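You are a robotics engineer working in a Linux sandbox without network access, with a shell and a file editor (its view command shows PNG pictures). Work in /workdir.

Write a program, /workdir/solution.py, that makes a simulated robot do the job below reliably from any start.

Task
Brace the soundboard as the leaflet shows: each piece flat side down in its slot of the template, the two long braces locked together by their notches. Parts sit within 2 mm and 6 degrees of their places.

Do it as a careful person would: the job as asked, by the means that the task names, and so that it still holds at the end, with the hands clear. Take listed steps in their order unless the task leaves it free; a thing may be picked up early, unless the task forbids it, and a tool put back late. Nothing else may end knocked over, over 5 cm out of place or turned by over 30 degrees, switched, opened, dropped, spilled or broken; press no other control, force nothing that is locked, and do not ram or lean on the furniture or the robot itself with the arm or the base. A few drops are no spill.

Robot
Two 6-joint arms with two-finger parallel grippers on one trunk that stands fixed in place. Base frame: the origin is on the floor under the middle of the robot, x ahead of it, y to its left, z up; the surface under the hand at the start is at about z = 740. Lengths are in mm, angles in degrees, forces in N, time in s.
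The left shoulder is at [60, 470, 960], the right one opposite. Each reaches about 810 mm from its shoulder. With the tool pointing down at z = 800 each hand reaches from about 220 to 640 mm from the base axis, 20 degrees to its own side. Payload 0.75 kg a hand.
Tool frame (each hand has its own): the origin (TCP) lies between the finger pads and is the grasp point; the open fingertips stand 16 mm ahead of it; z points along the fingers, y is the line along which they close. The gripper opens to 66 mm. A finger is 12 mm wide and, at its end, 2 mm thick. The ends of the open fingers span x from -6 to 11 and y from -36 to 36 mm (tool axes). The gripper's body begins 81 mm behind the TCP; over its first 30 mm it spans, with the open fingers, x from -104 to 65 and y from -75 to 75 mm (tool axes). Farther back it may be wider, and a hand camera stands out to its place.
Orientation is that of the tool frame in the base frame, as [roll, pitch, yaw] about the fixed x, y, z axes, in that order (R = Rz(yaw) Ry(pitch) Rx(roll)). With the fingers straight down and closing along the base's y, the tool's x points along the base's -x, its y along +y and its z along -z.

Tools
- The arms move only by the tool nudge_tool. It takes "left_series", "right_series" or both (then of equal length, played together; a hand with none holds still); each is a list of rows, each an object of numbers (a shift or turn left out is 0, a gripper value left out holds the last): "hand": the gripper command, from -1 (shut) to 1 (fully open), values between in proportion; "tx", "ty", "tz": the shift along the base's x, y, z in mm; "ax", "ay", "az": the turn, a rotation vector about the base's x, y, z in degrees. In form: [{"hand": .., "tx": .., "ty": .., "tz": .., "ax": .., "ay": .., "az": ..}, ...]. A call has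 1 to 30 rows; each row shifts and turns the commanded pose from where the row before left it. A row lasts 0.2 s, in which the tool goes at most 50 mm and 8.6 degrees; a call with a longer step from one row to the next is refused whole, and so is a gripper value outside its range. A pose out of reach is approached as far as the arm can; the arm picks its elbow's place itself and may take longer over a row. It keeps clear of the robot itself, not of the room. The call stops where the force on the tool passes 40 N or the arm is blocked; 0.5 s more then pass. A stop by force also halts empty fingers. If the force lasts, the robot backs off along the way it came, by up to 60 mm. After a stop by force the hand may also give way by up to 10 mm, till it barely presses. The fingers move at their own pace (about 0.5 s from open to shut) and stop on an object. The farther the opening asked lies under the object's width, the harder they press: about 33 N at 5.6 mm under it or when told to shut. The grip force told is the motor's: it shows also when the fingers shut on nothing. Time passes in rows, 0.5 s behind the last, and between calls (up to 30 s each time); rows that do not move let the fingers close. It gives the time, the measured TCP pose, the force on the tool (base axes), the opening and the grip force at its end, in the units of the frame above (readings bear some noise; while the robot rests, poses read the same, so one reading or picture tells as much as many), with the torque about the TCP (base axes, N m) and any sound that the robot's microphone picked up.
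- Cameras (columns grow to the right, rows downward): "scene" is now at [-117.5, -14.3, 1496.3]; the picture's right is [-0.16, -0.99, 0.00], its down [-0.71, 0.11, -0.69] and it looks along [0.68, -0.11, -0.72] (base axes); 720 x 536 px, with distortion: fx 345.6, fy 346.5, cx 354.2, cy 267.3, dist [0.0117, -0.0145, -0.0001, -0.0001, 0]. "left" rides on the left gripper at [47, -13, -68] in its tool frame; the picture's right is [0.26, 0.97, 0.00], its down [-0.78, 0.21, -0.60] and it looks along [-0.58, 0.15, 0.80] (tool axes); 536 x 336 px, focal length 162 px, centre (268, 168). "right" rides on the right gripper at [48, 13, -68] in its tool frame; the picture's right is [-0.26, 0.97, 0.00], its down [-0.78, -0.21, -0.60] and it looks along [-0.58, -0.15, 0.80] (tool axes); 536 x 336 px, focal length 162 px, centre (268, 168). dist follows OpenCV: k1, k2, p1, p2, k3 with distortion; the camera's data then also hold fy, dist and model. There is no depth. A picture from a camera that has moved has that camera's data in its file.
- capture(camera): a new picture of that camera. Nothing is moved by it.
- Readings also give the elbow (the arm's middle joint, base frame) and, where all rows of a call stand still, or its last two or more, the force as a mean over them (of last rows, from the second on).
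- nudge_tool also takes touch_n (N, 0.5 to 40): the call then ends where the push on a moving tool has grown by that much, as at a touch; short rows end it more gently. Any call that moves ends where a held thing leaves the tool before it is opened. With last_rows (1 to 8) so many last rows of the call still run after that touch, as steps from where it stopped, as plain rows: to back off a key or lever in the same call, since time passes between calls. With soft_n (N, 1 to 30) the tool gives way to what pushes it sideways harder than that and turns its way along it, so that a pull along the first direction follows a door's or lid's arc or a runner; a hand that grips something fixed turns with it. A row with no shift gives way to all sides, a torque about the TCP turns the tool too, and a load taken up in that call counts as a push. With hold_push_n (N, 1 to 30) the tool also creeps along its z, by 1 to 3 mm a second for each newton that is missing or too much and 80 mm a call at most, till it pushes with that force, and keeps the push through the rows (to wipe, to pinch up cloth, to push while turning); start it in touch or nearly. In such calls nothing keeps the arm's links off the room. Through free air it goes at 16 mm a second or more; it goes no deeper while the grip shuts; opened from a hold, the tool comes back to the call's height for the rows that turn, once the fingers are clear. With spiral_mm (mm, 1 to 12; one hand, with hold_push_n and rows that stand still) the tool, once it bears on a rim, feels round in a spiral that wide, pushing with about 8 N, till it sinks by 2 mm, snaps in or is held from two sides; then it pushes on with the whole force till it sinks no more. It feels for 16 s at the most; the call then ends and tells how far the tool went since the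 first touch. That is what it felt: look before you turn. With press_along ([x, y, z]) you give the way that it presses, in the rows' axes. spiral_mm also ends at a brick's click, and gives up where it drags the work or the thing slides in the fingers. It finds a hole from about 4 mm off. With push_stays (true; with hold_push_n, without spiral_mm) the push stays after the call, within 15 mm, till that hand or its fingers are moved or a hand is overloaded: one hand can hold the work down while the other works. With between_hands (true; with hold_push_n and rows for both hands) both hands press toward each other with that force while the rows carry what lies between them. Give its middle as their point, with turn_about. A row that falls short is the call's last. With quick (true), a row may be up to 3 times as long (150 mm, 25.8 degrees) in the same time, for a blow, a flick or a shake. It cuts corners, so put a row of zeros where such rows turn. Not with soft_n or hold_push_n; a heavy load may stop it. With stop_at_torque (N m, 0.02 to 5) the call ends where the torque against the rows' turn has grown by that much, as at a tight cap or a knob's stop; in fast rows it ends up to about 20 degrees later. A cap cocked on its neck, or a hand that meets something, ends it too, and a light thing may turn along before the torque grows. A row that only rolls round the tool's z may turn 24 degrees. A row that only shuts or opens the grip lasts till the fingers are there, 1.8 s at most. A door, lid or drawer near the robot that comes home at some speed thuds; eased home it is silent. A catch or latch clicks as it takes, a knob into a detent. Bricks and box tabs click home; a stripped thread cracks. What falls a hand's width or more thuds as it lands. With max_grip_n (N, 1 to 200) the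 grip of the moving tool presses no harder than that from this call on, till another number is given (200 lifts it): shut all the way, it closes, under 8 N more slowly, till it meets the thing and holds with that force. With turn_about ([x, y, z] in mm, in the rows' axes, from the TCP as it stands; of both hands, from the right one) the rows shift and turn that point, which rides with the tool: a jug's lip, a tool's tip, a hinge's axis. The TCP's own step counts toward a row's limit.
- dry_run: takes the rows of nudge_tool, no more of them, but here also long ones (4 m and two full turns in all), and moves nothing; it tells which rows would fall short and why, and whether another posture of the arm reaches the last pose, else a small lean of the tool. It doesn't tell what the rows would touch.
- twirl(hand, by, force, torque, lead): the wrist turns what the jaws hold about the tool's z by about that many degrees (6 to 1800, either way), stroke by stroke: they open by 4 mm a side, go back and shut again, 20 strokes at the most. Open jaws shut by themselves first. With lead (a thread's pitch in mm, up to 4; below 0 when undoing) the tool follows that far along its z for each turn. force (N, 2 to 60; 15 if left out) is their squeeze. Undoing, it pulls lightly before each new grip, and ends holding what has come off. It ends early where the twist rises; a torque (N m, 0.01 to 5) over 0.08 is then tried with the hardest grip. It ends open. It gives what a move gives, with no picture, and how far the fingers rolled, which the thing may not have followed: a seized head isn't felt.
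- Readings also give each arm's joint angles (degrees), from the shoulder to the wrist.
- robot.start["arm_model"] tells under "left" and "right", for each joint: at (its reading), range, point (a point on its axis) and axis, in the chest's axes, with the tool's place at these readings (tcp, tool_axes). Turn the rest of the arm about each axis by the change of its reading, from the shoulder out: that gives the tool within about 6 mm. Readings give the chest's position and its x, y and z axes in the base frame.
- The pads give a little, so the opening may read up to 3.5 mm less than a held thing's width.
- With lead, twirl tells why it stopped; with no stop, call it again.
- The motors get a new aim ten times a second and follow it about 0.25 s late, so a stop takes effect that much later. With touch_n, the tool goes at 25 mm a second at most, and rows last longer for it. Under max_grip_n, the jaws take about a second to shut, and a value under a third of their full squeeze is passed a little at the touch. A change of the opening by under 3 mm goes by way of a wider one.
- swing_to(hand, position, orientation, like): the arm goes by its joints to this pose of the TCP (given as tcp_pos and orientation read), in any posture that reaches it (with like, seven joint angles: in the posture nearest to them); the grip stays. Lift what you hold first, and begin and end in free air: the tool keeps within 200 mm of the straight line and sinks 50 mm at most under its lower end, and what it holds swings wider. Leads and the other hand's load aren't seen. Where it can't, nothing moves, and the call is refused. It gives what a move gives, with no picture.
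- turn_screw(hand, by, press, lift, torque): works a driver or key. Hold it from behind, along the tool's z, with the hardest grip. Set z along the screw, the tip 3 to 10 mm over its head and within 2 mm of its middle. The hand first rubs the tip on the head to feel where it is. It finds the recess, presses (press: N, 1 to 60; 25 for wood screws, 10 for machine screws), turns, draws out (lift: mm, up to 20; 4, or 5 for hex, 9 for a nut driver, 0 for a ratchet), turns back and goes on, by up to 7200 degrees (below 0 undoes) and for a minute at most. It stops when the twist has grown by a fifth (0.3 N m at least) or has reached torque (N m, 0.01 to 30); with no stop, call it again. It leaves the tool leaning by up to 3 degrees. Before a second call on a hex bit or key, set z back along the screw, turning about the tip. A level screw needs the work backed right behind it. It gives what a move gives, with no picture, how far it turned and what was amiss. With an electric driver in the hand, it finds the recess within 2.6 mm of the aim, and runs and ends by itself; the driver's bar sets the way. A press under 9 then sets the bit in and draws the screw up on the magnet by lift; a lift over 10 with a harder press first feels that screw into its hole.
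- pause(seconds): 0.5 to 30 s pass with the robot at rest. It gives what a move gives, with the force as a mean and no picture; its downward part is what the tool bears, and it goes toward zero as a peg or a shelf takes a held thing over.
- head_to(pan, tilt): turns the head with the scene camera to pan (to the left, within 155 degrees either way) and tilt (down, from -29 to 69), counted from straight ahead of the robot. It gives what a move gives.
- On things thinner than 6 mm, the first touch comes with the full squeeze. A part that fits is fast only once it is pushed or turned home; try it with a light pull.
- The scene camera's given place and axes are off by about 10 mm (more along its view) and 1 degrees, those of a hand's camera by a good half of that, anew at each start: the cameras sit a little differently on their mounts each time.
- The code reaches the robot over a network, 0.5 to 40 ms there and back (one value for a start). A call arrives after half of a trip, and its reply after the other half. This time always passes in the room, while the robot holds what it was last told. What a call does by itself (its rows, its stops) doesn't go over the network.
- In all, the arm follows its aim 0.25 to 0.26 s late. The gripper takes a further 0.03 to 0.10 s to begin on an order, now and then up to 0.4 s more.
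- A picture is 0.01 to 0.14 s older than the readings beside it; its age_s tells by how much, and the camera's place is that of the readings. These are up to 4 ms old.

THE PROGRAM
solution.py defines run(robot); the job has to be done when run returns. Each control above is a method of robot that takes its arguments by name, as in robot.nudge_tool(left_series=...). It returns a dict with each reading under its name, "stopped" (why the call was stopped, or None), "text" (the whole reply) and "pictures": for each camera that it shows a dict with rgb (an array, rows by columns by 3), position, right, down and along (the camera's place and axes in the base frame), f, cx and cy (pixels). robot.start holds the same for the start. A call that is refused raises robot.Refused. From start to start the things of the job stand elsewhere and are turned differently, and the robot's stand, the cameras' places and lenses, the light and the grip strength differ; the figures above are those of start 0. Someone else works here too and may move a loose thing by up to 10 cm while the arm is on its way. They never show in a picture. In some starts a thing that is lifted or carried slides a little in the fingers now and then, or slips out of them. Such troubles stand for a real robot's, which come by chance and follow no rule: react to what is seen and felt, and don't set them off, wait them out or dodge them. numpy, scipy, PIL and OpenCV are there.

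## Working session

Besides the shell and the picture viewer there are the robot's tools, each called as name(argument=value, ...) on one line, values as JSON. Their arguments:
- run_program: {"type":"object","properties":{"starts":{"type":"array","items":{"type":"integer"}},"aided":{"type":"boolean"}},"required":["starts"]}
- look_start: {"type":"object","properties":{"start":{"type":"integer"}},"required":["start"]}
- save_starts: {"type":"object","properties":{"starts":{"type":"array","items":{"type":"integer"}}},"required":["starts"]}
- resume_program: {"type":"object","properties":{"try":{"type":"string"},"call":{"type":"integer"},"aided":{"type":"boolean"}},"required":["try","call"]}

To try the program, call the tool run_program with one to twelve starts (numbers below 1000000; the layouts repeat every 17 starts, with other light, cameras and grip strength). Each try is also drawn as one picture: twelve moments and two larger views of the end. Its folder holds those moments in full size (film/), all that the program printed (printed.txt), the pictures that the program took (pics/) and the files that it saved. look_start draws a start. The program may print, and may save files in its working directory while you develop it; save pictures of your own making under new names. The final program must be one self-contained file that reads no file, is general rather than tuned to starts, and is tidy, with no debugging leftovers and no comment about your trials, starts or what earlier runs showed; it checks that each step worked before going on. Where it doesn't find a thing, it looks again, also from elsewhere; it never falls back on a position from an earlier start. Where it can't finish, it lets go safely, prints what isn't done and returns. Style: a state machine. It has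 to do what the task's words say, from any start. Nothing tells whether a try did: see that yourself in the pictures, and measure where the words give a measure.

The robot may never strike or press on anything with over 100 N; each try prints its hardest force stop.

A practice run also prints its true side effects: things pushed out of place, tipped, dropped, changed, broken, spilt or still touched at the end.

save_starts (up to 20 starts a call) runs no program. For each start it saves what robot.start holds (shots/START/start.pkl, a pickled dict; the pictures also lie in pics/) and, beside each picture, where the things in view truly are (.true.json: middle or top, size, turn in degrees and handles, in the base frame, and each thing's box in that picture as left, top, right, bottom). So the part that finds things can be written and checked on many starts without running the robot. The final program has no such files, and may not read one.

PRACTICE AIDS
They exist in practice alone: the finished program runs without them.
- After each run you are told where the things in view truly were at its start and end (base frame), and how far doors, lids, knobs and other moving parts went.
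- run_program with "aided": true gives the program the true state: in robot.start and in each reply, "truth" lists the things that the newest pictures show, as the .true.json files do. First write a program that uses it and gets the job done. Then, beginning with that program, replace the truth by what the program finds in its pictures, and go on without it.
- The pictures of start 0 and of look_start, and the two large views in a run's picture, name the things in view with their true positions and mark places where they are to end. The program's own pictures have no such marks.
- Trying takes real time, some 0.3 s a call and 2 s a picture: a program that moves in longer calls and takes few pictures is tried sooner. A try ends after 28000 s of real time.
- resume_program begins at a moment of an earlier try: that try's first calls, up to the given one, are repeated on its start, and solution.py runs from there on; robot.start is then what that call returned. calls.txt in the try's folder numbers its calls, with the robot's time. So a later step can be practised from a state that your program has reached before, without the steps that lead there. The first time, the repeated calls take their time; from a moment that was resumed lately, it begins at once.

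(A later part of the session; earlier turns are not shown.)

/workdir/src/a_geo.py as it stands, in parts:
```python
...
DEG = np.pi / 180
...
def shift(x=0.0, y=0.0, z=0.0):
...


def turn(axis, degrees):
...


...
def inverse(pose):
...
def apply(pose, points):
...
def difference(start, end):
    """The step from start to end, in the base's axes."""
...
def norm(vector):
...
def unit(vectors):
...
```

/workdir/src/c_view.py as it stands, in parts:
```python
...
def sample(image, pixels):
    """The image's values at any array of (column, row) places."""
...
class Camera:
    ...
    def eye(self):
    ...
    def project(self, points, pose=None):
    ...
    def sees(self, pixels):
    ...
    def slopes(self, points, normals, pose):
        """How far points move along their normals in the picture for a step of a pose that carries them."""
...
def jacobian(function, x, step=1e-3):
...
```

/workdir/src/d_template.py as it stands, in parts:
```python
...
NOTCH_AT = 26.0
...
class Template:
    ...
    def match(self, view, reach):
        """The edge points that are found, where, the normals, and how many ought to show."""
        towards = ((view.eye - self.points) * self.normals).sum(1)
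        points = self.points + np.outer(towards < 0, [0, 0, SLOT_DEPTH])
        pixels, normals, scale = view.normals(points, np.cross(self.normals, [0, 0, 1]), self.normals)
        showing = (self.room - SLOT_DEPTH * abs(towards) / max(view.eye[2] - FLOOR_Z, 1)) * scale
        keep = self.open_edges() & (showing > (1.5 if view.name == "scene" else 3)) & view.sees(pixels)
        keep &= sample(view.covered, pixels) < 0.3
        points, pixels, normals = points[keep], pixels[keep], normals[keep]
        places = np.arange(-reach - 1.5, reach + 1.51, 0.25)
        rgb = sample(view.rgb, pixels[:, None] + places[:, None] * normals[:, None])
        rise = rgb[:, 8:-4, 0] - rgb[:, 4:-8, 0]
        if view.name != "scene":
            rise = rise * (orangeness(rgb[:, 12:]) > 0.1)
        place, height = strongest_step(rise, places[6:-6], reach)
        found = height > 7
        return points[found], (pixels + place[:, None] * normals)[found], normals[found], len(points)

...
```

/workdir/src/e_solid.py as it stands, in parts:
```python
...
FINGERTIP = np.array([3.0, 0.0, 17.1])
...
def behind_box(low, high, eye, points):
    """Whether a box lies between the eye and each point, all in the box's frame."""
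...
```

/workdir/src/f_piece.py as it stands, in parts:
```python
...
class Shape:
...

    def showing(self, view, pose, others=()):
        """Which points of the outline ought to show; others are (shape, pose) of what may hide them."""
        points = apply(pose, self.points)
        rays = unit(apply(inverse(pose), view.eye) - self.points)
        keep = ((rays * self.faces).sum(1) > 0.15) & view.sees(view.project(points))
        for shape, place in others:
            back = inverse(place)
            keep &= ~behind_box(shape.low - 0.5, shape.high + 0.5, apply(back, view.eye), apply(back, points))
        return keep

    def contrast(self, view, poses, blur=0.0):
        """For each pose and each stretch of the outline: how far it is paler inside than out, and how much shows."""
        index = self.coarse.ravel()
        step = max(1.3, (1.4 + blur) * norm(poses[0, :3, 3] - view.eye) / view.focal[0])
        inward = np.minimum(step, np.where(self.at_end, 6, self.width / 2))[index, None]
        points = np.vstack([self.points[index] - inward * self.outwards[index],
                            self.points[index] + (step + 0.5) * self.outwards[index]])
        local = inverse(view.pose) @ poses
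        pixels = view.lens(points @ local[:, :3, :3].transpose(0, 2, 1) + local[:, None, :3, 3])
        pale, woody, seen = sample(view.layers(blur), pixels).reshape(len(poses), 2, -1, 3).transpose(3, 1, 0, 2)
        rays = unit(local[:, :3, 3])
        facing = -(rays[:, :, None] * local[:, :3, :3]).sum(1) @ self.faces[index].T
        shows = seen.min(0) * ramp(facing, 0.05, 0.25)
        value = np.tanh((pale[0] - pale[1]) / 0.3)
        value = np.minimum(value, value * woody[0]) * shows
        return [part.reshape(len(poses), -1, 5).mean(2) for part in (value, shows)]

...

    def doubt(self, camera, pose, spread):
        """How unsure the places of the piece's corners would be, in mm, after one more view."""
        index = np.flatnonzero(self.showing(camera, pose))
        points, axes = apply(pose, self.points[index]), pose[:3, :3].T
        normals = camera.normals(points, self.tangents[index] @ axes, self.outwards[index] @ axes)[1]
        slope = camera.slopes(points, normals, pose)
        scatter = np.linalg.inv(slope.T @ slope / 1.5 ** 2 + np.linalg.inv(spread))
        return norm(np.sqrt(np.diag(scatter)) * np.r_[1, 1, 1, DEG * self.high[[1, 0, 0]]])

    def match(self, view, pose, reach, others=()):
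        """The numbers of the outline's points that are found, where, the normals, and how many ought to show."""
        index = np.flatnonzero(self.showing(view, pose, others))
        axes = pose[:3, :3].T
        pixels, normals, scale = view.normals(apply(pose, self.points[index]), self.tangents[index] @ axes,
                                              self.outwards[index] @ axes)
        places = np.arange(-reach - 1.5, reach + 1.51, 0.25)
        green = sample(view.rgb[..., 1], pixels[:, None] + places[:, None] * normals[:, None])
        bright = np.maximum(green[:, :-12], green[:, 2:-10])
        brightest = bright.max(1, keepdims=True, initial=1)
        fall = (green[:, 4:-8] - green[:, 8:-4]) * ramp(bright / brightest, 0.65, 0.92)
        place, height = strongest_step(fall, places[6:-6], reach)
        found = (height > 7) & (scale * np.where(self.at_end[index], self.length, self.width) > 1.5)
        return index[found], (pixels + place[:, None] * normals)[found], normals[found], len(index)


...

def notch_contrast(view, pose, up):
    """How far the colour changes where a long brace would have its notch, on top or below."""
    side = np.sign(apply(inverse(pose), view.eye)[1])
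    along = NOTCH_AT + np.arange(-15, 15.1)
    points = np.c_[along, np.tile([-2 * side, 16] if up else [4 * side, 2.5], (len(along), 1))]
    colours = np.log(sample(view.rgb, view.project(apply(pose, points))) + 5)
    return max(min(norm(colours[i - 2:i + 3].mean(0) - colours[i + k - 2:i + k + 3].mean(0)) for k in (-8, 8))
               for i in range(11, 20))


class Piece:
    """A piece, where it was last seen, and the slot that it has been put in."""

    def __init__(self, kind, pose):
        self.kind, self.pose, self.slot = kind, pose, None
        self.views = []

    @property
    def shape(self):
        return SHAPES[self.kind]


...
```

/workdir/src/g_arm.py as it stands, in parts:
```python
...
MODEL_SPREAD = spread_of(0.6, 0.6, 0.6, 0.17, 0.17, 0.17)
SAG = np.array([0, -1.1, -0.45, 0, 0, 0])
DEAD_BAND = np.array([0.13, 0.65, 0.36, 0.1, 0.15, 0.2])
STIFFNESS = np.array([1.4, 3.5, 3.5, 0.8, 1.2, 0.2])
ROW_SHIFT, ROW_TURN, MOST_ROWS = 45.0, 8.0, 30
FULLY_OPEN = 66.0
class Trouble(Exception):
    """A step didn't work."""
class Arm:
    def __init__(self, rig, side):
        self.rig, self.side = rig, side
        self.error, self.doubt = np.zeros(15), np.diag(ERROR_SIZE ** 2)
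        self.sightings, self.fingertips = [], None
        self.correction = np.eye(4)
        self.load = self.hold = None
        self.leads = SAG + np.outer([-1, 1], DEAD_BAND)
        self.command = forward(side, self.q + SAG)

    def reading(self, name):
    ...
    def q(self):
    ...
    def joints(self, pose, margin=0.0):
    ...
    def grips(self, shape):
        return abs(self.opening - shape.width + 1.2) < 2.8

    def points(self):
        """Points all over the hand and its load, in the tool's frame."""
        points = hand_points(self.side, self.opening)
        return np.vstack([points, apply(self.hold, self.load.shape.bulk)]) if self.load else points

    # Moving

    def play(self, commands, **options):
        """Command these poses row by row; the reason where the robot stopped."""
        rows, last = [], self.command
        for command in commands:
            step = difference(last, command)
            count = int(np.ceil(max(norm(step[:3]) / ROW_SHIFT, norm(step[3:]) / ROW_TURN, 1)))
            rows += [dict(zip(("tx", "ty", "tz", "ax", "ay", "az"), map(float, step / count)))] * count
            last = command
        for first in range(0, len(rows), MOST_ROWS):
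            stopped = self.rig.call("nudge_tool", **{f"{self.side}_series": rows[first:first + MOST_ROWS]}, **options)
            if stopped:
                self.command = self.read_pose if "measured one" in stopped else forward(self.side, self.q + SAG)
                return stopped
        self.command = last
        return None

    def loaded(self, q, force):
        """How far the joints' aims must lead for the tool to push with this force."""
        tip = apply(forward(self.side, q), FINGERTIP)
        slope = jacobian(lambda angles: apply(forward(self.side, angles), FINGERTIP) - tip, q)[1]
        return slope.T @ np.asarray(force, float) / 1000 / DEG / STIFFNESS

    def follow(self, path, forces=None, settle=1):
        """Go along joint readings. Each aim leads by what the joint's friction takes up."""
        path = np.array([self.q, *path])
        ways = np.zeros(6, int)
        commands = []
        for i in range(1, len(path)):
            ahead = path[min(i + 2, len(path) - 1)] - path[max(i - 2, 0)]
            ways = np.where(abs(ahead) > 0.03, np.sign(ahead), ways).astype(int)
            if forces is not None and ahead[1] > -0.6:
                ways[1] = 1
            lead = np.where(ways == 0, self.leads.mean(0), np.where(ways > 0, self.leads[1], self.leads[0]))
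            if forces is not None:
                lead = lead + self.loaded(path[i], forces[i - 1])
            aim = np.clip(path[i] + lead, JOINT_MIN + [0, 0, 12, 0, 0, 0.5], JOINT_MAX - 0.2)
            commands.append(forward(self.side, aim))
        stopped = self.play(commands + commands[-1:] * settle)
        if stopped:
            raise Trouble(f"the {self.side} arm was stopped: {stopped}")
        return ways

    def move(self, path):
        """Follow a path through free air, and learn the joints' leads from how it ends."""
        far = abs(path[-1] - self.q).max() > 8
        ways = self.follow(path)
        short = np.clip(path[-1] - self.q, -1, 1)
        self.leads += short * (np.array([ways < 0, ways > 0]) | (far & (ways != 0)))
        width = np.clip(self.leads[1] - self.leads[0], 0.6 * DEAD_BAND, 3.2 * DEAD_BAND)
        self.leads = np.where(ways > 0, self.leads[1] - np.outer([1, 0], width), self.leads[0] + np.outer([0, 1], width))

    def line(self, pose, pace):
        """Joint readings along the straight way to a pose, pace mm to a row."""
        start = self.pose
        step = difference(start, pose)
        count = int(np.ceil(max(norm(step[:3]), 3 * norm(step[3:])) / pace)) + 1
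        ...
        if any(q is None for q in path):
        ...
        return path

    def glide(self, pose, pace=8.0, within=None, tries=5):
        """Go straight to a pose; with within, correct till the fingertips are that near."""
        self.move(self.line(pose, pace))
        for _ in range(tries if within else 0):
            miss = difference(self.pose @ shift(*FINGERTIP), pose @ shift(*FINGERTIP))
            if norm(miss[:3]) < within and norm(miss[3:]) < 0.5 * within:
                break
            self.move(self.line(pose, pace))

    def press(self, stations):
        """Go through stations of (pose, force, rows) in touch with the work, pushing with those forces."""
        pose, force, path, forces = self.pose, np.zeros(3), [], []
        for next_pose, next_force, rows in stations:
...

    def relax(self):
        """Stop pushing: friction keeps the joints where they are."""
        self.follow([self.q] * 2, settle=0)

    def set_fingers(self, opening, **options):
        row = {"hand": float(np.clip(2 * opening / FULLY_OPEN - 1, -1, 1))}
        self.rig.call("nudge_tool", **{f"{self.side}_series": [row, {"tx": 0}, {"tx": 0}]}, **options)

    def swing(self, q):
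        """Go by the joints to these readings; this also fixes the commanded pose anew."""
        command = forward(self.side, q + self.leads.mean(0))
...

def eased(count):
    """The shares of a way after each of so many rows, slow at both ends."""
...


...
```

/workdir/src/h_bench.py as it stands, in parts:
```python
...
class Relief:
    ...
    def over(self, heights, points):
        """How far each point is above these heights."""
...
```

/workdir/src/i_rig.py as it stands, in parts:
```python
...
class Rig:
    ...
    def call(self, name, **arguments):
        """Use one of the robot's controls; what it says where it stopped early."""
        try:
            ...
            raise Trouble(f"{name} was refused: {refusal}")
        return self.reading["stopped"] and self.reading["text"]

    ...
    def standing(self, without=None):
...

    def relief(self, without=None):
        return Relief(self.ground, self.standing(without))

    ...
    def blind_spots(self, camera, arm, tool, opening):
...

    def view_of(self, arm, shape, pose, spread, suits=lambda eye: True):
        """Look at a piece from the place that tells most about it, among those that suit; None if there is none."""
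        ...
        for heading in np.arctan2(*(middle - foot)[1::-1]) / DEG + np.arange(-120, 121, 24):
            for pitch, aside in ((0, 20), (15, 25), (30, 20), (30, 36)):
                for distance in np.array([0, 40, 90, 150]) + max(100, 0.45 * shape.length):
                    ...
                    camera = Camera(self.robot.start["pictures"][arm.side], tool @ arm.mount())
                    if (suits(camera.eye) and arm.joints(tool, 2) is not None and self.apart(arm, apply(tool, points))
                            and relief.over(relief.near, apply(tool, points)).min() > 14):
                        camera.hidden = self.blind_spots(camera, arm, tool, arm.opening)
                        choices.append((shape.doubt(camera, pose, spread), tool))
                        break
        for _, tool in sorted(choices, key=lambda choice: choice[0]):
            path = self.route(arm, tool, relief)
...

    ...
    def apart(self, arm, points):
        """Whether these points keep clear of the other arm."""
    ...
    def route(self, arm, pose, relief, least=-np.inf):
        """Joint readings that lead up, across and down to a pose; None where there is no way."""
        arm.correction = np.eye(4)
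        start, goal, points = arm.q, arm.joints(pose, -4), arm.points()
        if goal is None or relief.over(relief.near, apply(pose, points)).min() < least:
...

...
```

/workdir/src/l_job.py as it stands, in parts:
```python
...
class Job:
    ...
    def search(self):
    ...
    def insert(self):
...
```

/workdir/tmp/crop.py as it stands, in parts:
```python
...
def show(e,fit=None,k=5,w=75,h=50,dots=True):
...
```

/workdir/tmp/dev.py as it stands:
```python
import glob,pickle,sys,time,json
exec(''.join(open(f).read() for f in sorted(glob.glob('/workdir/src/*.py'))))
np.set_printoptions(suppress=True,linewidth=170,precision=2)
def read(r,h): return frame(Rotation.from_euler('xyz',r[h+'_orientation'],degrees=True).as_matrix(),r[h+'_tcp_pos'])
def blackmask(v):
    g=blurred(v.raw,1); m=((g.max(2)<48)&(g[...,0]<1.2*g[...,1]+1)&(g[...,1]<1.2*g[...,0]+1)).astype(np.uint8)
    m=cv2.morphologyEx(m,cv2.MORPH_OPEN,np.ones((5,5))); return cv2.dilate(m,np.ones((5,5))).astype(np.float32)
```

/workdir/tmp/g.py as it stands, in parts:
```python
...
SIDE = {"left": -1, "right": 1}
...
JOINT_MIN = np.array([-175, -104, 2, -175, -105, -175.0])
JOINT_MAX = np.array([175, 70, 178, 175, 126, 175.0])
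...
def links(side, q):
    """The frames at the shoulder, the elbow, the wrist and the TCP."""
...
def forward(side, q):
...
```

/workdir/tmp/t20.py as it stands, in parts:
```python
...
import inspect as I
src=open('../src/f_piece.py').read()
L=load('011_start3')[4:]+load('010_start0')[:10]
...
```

```bash
cd /workdir/tmp; sed -n '107,119p' ../runs/012_start9/printed.txt | sed 's/sd \[[^]]*\]//' | cut -c1-150; python - <<'E'
from dev import *
from mont import mont
import re
t=open('/workdir/runs/012_start9/printed.txt').read().split('\n')
n=[re.search(r'fit(\d+)',l).group(1) for l in t[100:119] if 'fit' in l][-1]
ims=[cv2.imread(f'/workdir/runs/012_start9/fit{k}.jpg') for k in ('015','021',n)]
cv2.imwrite('v.png',np.vstack(ims))
E
```

```text
TAKE finger brace [ 654.6 -410.6  739.9] yaw 143 tilt 1 right along 0 heading 180 pitch 10 askew [0. 0. 0.] -> far lower finger brace lean -14 call 29
  fit054 finger brace [ 0.08  0.26 -0.07  0.13 -0.02  0.1 ]  hits [58, 58] [58, 58] share 1.00 strain 0 [0, 0]
  grasp    [ 0.35 -0.49 -0.37  0.18  0.01  0.11] F [ 6.4  0.5 -3.3] open 19.9 call 310
  fit055 finger brace [-0.7  -0.    0.11  0.07 -0.61  0.05]  hits [15] [15] share 1.00 strain 0 [1]
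  fit056 finger brace [-0.71 -0.01  0.12  0.07 -0.62  0.04]  hits [15, 6] [15, 6] share 1.00 strain 0 [1, 0]
  hover    [  1.89  -1.09   7.3  -14.04  -2.55  -0.04] F [1.3 1.6 2.1] open 5.8 call 320
  corner   [  0.86   0.65   1.2  -13.92  -2.4    0.28] F [ 9.5 12.3  7.8] open 5.8 call 321
  flat     [  0.3    0.4    1.03 -13.75   0.05  -0.36] F [-7.7 -8.1  9.3] open 5.8 call 322
  fit057 finger brace [-0.55 -0.11  0.04  0.2  -0.52  0.03]  hits [15] [15] share 1.00 strain 0 [1]
  fit058 finger brace [-0.55 -0.11  0.04  0.2  -0.52  0.03]  hits [15, 0] [15, 0] share 1.00 strain 0 [1, 0]
  seen     [ -0.38   0.2    1.36 -13.53  -0.36  -0.22] F [ 3.7  3.4 -0.2] open 5.8 call 325
  fit059 finger brace [ 0.71  0.17  0.11  1.29 -3.96  1.29]  hits [26, 58] [26, 58] share 1.00 strain 6 [0, 1]
  CHECK far lower finger brace [0.85 0.66 1.71] [ 0.71  0.17  0.11  1.29 -3.96  1.29]
```

View /workdir/tmp/v.png

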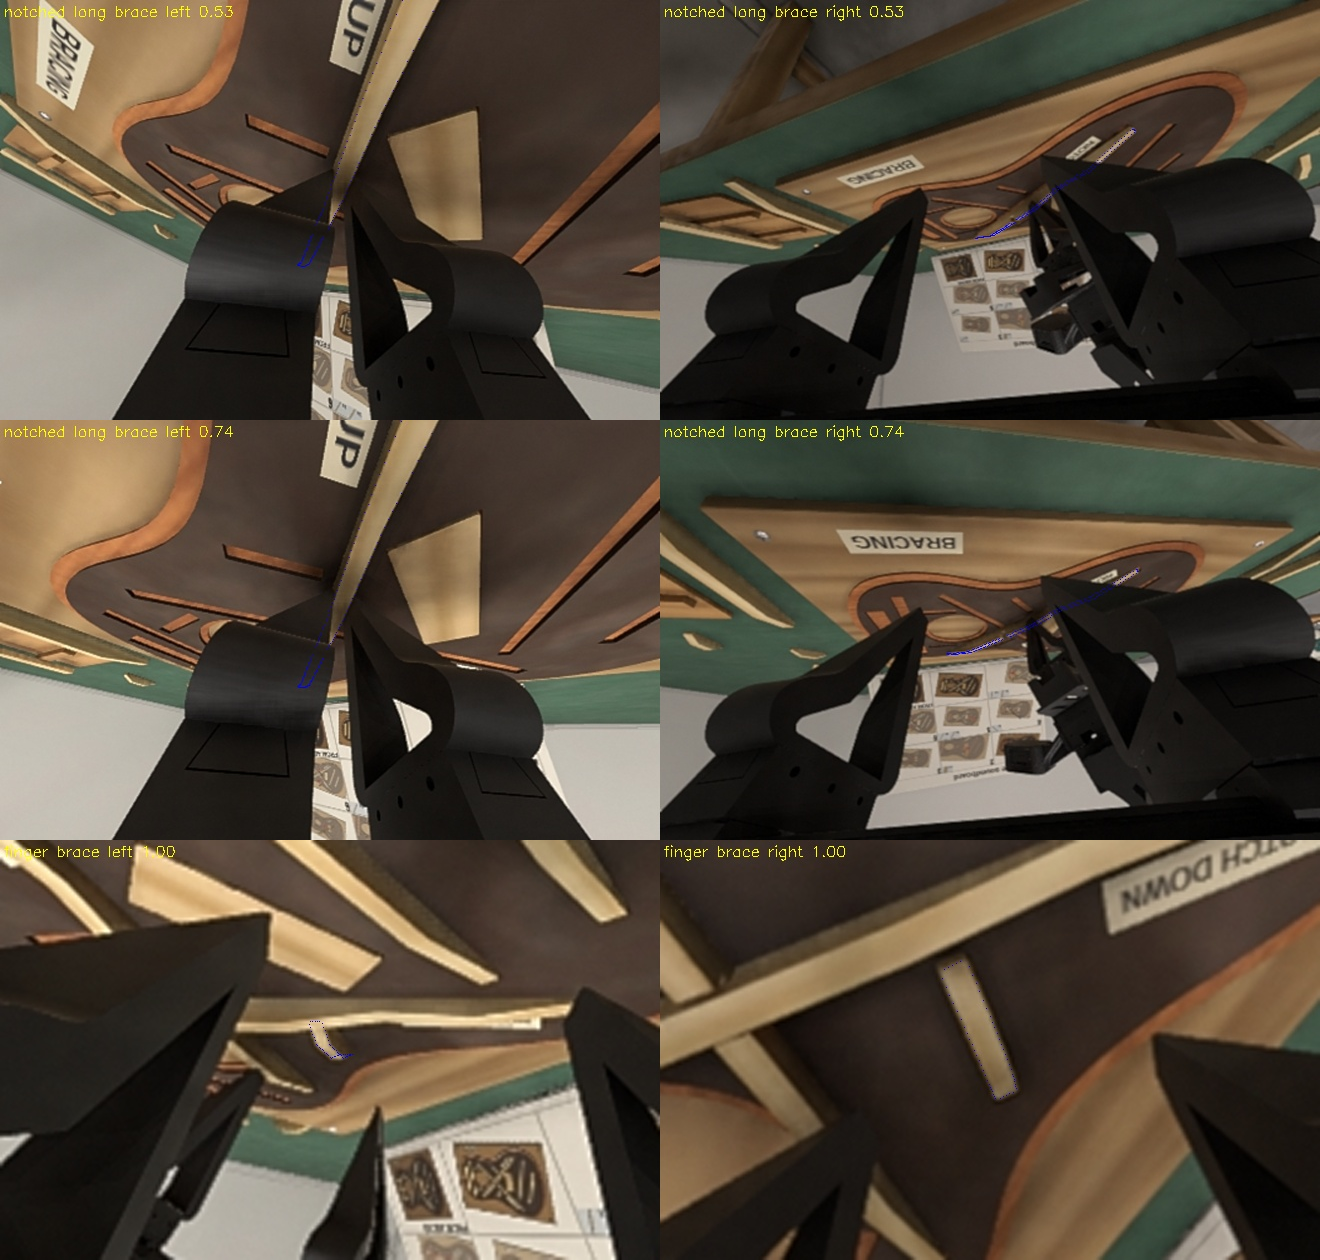

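```bash
cd /workdir; for s in 3 9; do grep -B1 CHECK runs/012_start$s/printed.txt | grep -v '^--' | sed 's/.*sd \(\[[^]]*\]\) hits \(\[[^]]*\]\).*strain [0-9]* \(.*\)/\1 \2 \3/' | paste - - | sed 's/  */ /g' | cut -c1-170; done; cat tmp/t18.py
```

```text
[0.07 0.05 0.11 0.38 0.11 0.08] [107, 116] [1, 1]	 CHECK bridge plate [ 0.05 0.41 -0.1 ] [-0. 0.27 -0.27 -0.19 -0.16 0.19]
[0.18 0.14 0.19 0.47 0.13 0.06] [135, 172] [1, 1]	 CHECK notched long brace [ 1.1 0.47 -0.46] [ 1.09 -0.27 -0.61 -0.23 -0.05 -0.08]
[0.29 0.28 0.19 1.01 0.1 0.09] [142, 150] [1, 1]	 CHECK lapped long brace [ 0.75 0.33 -0.15] [ 0.74 -0.09 -0.43 0.94 0.08 0.1 ]
[0.25 0.21 0.28 0.7 0.16 0.11] [172, 158] [1, 1]	 CHECK long tone bar [1.07 0.88 0.63] [-1.05 -0.54 0.28 -0.54 0.18 0.2 ]
[0.35 0.62 0.58 0.53 0.26 0.23] [138, 106] [0, 1]	 CHECK short tone bar [1.23 0.19 0.37] [ 1.22 0.06 0.23 0.31 -0.1 -0.11]
[0.2 0.21 0.41 1.02 0.73 0.2 ] [26, 58] [1, 1]	 CHECK far lower finger brace [ 0.53 0.34 -0.76] [-0.52 0.28 -0.84 0.21 0.18 0.14]
[0.26 0.21 0.6 0.98 0.88 0.2 ] [21, 57] [1, 1]	 CHECK near lower finger brace [0.78 0.29 0.07] [-0.77 0.28 -0.26 -0.45 -0.8 -0.03]
[0.63 0.22 1.24 1.01 1.14 0.21] [0, 58] [0, 1]	 CHECK far upper finger brace [0.76 0.05 0.42] [ 0.76 0.03 0.16 -0.04 0.7 -0.05]
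[0.14 0.18 0.17 0.91 0.33 0.22] [47, 58] [1, 1]	 CHECK near upper finger brace [0.41 0.34 0.18] [ 0.39 0.21 -0.05 0.87 0.46 0.34]
[0.18 0.15 0.31 1.51 0.38 0.08] [0, 136] [0, 1]	 CHECK flat neck brace [0.36 0.31 0.17] [ 0.34 -0.14 -0.26 0.04 -0.4 -0.16]
[0.83 0.24 0.48 0.77 0.3 0.21] [91, 143] [1, 1]	 CHECK thick cross bar [1.16 0.44 0.16] [ 1.16 0.42 -0.24 -0.64 0.22 -0.01]
[0.14 0.08 0.14 0.34 0.12 0.09] [88, 116] [1, 1]	 CHECK bridge plate [0.3 0.11 0.03] [-0.29 -0.07 -0.05 -0.06 -0.08 -0.05]
[0.28 0.28 0.29 1.03 0.14 0.07] [136, 91] [1, 1]	 CHECK notched long brace [1.02 0.35 0.58] [-1.02 -0.26 0.23 -0.46 0.12 -0.04]
[0.28 0.3 0.23 1.12 0.11 0.09] [99, 156] [1, 1]	 CHECK lapped long brace [ 0.14 1. -0.22] [ 0.13 -0.45 -0.32 -0.29 0.03 0.22]
[0.32 0.22 0.37 0.75 0.19 0.09] [170, 162] [1, 1]	 CHECK long tone bar [ 0.56 0.1 -0.43] [ 0.56 0.07 -0.59 -0.45 -0.08 0.02]
[0.53 0.55 0.72 0.56 0.34 0.26] [139, 111] [0, 1]	 CHECK short tone bar [ 0.52 1. -0.09] [-0.51 -0.76 -0.2 -0.64 0.05 -0.19]
[0.71 0.24 1.05 1.16 0.74 0.24] [26, 58] [0, 1]	 CHECK far lower finger brace [0.85 0.66 1.71] [ 0.71 0.17 0.11 1.29 -3.96 1.29]
from dev import *
TP=pickle.load(open('TP.pkl','rb'))
class R: pass
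for s in (list(map(int,sys.argv[1:])) or range(17)):
    r=R(); r.start=st=pickle.load(open(f'../shots/{s}/start.pkl','rb')); rig=Rig(r)
    pic=st['pictures']['scene']; v=View('scene',pic,given_pose(pic),None); rig.template=T=Template.search(v)
    v.hidden=shadow(v,rig.arms[0].parts()+rig.arms[1].parts())
    rig.ground=G=Ground(T,v); G.bare|=(G.xs<T.pose[0,3]-168)|(G.ys>T.pose[1,3]+262)
    tr=json.load(open(f'../shots/{s}/pics/000_scene.true.json'))['things']
    rig.pieces=[Piece(t['name'],flat_pose(*t['centre'][:2],t['centre'][2]-t['size'][2]/2,t['yaw'])) for t in tr if t['name'] in SHAPES]
    for p in rig.pieces: p.pose[2,3]=max(p.pose[2,3],740)
    print('start',s,T.pose[:2,3].round(),'front',round(G.xs[G.bench].min()-T.pose[0,3]))
    for name,(kind,*_) in SLOTS.items():
        out=[]; t0=time.time()
        for leg in range(3):
            ps=[p for p in rig.pieces if p.kind==kind and not p.slot]
            if not ps: break
            p=ps[0] if leg==0 else p
            pl=Planner(rig,p,[name],[]); m=pl.best()
            if not m: out.append('NONE'); break
            g=m.grip; sk=offset(g.pose,m.taking)[3:]
            out.append('%s a%d h%d p%d sk%d%s c%.1f'%(g.arm.side[0],g.along,g.heading,g.pitch,norm(sk),(' lean%d'%m.lean if m.lean else '') if m.slot else ' ->'+str((inverse(T.pose)@m.goal)[:2,3].round()),pl.cost))
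            p.pose=m.goal
            if m.slot: p.slot=name; break
        print('   %-24s'%name,' | '.join(out),'%.1fs'%(time.time()-t0))
```

```bash
cd /workdir; cp -r src tmp/src_v1; python - <<'E'
import re
p='src/g_arm.py'; s=open(p).read()
s=s.replace('''SAG = np.array([0, -1.1, -0.45, 0, 0, 0])
DEAD_BAND = np.array([0.13, 0.65, 0.36, 0.1, 0.15, 0.2])
STIFFNESS = np.array([1.4, 3.5, 3.5, 0.8, 1.2, 0.2])
''','''# A joint gives to a torque (N m a degree), and its friction (degrees) grows with the weight on it
STIFFNESS = np.array([1.4, 3.5, 3.5, 0.8, 1.2, 0.2])
FRICTION = np.array([0.28, 0.15, 0.28, 0.12, 0.13, 0.3])
''')
s=s.replace('''        self.leads = SAG + np.outer([-1, 1], DEAD_BAND)
        self.command = forward(side, self.q + SAG)
''','''        self.trims = np.zeros((2, 6))
        self.command = self.read_pose
''')
a=s.index('    # Moving'); b=s.index('    def line(self')
s=s[:a]+'''    # Moving

    def lead(self, q, ways):
        """How far the joints' aims must lie from these readings, to reach them going these ways."""
        top, elbow, wrist, tool = (link[:3, 3] for link in links(self.side, q))
        out, weight = turn("z", SIDE[self.side] * q[0])[:3, 0], 0.8 * wrist + 0.2 * tool
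        sag = np.array([0, (weight - top) @ out / 392, (weight - elbow) @ out / 520, 0, (tool - wrist) @ out / 700, 0])
        return ways * (FRICTION + 0.55 * abs(sag)) - sag + (self.trims * [ways < 0, ways > 0]).sum(0)

    def loaded(self, q, force):
        """How far the joints' aims must lead for the fingertips to push with this force."""
        slope = jacobian(lambda angles: apply(forward(self.side, angles), FINGERTIP), q)[1]
        return slope.T @ force / 1000 / DEG / STIFFNESS

    def aimed(self, aim):
        return forward(self.side, np.clip(aim, JOINT_MIN + [0, 0, 10, 0, 0, 0.5], JOINT_MAX - 0.2))

    def swing(self, q):
        """Go by the joints to these readings; this also fixes the commanded pose anew. The ways that they went."""
        ways = np.sign(q - self.q) * (abs(q - self.q) > 0.03)
        aim = q + self.lead(q, ways)
        command = self.aimed(aim)
        stopped = self.rig.call("swing_to", hand=self.side, position=command[:3, 3].tolist(),
                                orientation=Rotation.from_matrix(command[:3, :3]).as_euler("xyz", True).tolist(),
                                like=np.insert(aim, 2, 0).tolist())
        self.command = self.read_pose if stopped else command
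        if stopped:
            raise Trouble(f"the {self.side} arm {stopped}")
        return ways

    def play(self, commands):
        """Command these poses row by row."""
        rows, last = [], self.command
        for command in commands:
            step = difference(last, command)
            count = int(np.ceil(max(norm(step[:3]) / ROW_SHIFT, norm(step[3:]) / ROW_TURN, 1)))
            rows += [dict(zip(("tx", "ty", "tz", "ax", "ay", "az"), map(float, step / count)))] * count
            last = command
        for done in range(0, len(rows), MOST_ROWS):
            stopped = self.rig.call("nudge_tool", **{f"{self.side}_series": rows[done:done + MOST_ROWS]})
            if stopped:
                self.swing(self.q)
                raise Trouble(f"the {self.side} arm {stopped}")
        self.command = last

    def follow(self, path, forces=None):
        """Go along joint readings; with forces, the shoulder keeps bearing down unless the path clearly rises."""
        path, ways, commands = np.array([self.q, *path]), np.zeros(6), []
        for i in range(1, len(path)):
            ahead = path[min(i + 2, len(path) - 1)] - path[max(i - 2, 0)]
            ways = np.where(abs(ahead) > 0.03, np.sign(ahead), ways)
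            if forces and ahead[1] > -0.6:
                ways[1] = 1
            push = self.loaded(path[i], forces[i - 1]) if forces else 0
            commands.append(self.aimed(path[i] + self.lead(path[i], ways) + push))
        self.play(commands + commands[-1:])

    def move(self, path):
        self.follow(path)
        if abs(path[-1] - self.q).max() > 2:
            self.swing(path[-1])

'''+s[b:]
a=s.index('    def glide(self'); b=s.index('    def press(self')
s=s[:a]+'''    def glide(self, pose, pace=8.0, within=None, tries=5):
        """Go straight to a pose; with within, correct till the fingertips are that near."""
        path = self.line(pose, pace)
        self.move(path)
        for _ in range(tries if within else 0):
            miss = difference(self.pose @ shift(*FINGERTIP), pose @ shift(*FINGERTIP))
            if norm(miss[:3]) < within and norm(miss[3:]) < 0.5 * within:
                break
            ways = self.swing(path[-1])
            self.trims = np.clip(self.trims + 0.3 * (path[-1] - self.q) * [ways < 0, ways > 0], -0.25, 0.25)

'''+s[b:]
a=s.index('    def relax(self'); b=s.index('def eased(')
s=s[:a]+'''    def relax(self):
        """Stop pushing: friction keeps the joints where they are."""
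        self.follow([self.q])

    def set_fingers(self, opening):
        row = {"hand": float(np.clip(2 * opening / FULLY_OPEN - 1, -1, 1))}
        self.rig.call("nudge_tool", **{f"{self.side}_series": [row, {"tx": 0}, {"tx": 0}]})


'''+s[b:]
open(p,'w').write(s)

p='src/i_rig.py'; s=open(p).read()
s=s.replace('''        return self.reading["stopped"] and self.reading["text"]''','''        return self.reading["stopped"]''')
s=s.replace('''suits=lambda eye: True):''','''suits=lambda camera: True):''')
s=s.replace('''(30, 20), (30, 36)):''','''(30, 20), (32, 28)):''')
s=s.replace('''                    if (suits(camera.eye) and arm.joints(tool, 2) is not None and self.apart(arm, apply(tool, points))
                            and relief.over(relief.near, apply(tool, points)).min() > 14):
                        camera.hidden = self.blind_spots(camera, arm, tool, arm.opening)
                        choices.append((shape.doubt(camera, pose, spread), tool))
                        break
''','''                    if (arm.joints(tool, 2) is not None and relief.over(relief.near, apply(tool, points)).min() > 14
                            and self.apart(arm, apply(tool, points))):
                        camera.hidden = self.blind_spots(camera, arm, tool, arm.opening)
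                        if suits(camera):
                            choices.append((shape.doubt(camera, pose, spread, others), tool))
                        break
''')
s=s.replace('''    def view_of(self, arm, shape, pose, spread, suits=lambda camera: True):
        """Look at a piece from the place that tells most about it, among those that suit; None if there is none."""
        relief, points, choices = self.relief(), arm.points(), []
''','''    def view_of(self, arm, piece, spread, suits=lambda camera: True):
        """Look at a piece from the place that tells most about it, among those that suit; None if there is none."""
        shape, pose, others = piece.shape, piece.pose, self.neighbours(piece)
        relief, points, choices = self.relief(), arm.points(), []
''')
s=s.replace('''    def relief(self, without=None):''','''    def neighbours(self, piece):
        return [other for other in self.standing(piece) if norm((other.pose - piece.pose)[:3, 3]) < 250]

    def relief(self, without=None):''')
s=s.replace('''        arm.correction = np.eye(4)
        start, goal''','''        arm.correction = np.eye(4)
        start, goal''')
open(p,'w').write(s)

p='src/f_piece.py'; s=open(p).read()
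a=s.index('    def showing(self'); b=s.index('    def contrast(self')
s=s[:a]+'''    def showing(self, view, pose, others):
        """The outline's points that ought to show past the other pieces: their numbers, pixels and normals."""
        points, axes = apply(pose, self.points), pose[:3, :3].T
        pixels, normals, scale = view.normals(points, self.tangents @ axes, self.outwards @ axes)
        rays = unit(apply(inverse(pose), view.eye) - self.points)
        keep = ((rays * self.faces).sum(1) > 0.15) & view.sees(pixels)
        keep &= scale * np.where(self.at_end, self.length, self.width) > 2.2
        for other in others:
            back = inverse(other.pose)
            keep &= ~behind_box(other.shape.low - 0.5, other.shape.high + 0.5, apply(back, view.eye), apply(back, points))
        return np.flatnonzero(keep), pixels[keep], normals[keep]

'''+s[b:]
a=s.index('    def doubt(self'); b=s.index('        places = np.arange(-reach - 1.5')
s=s[:a]+'''    def blur(self, spread):
        """How unsure the places of the piece's corners are with this spread of its pose, in mm."""
        return norm(np.sqrt(np.diag(spread)) * np.r_[1, 1, 1, DEG * self.high[[1, 0, 0]]])

    def doubt(self, camera, pose, spread, others):
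        """The blur that would be left after one more view."""
        index, _, normals = self.showing(camera, pose, others)
        slope = camera.slopes(apply(pose, self.points[index]), normals, pose)
        return self.blur(np.linalg.inv(slope.T @ slope / 1.5 ** 2 + np.linalg.inv(spread)))

    def match(self, view, pose, reach, others):
        """The numbers of the outline's points that are found, where, the normals, and how many ought to show."""
        index, pixels, normals = self.showing(view, pose, others)
'''+s[b:]
s=s.replace('''        found = (height > 7) & (scale * np.where(self.at_end[index], self.length, self.width) > 1.5)
''','''        found = height > 7
''')
a=s.index('def notch_contrast'); b=s.index('class Piece')
s=s[:a]+'''def notch_pixels(camera, pose):
    """Two lines along a long brace: past where a notch on top would show, and past where one below would."""
    side, along = np.sign(apply(inverse(pose), camera.eye)[1]), NOTCH_AT + np.arange(-15, 15.1)
    return camera.project(apply(pose, [[(x, y, z) for x in along] for y, z in ((-2 * side, 16), (4 * side, 2.5))]))


def notch_contrasts(view, pose):
    """How far the colour changes on each of those lines."""
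    return [max(min(norm(colours[i - 2:i + 3].mean(0) - colours[i + k - 2:i + k + 3].mean(0)) for k in (-8, 8))
                for i in range(11, 20)) for colours in np.log(sample(view.rgb, notch_pixels(view, pose)) + 5)]


'''+s[b:]
open(p,'w').write(s)
E
grep -n "SAG\|DEAD_BAND\|\.leads" src/*.py
```

```text
(no output)
```

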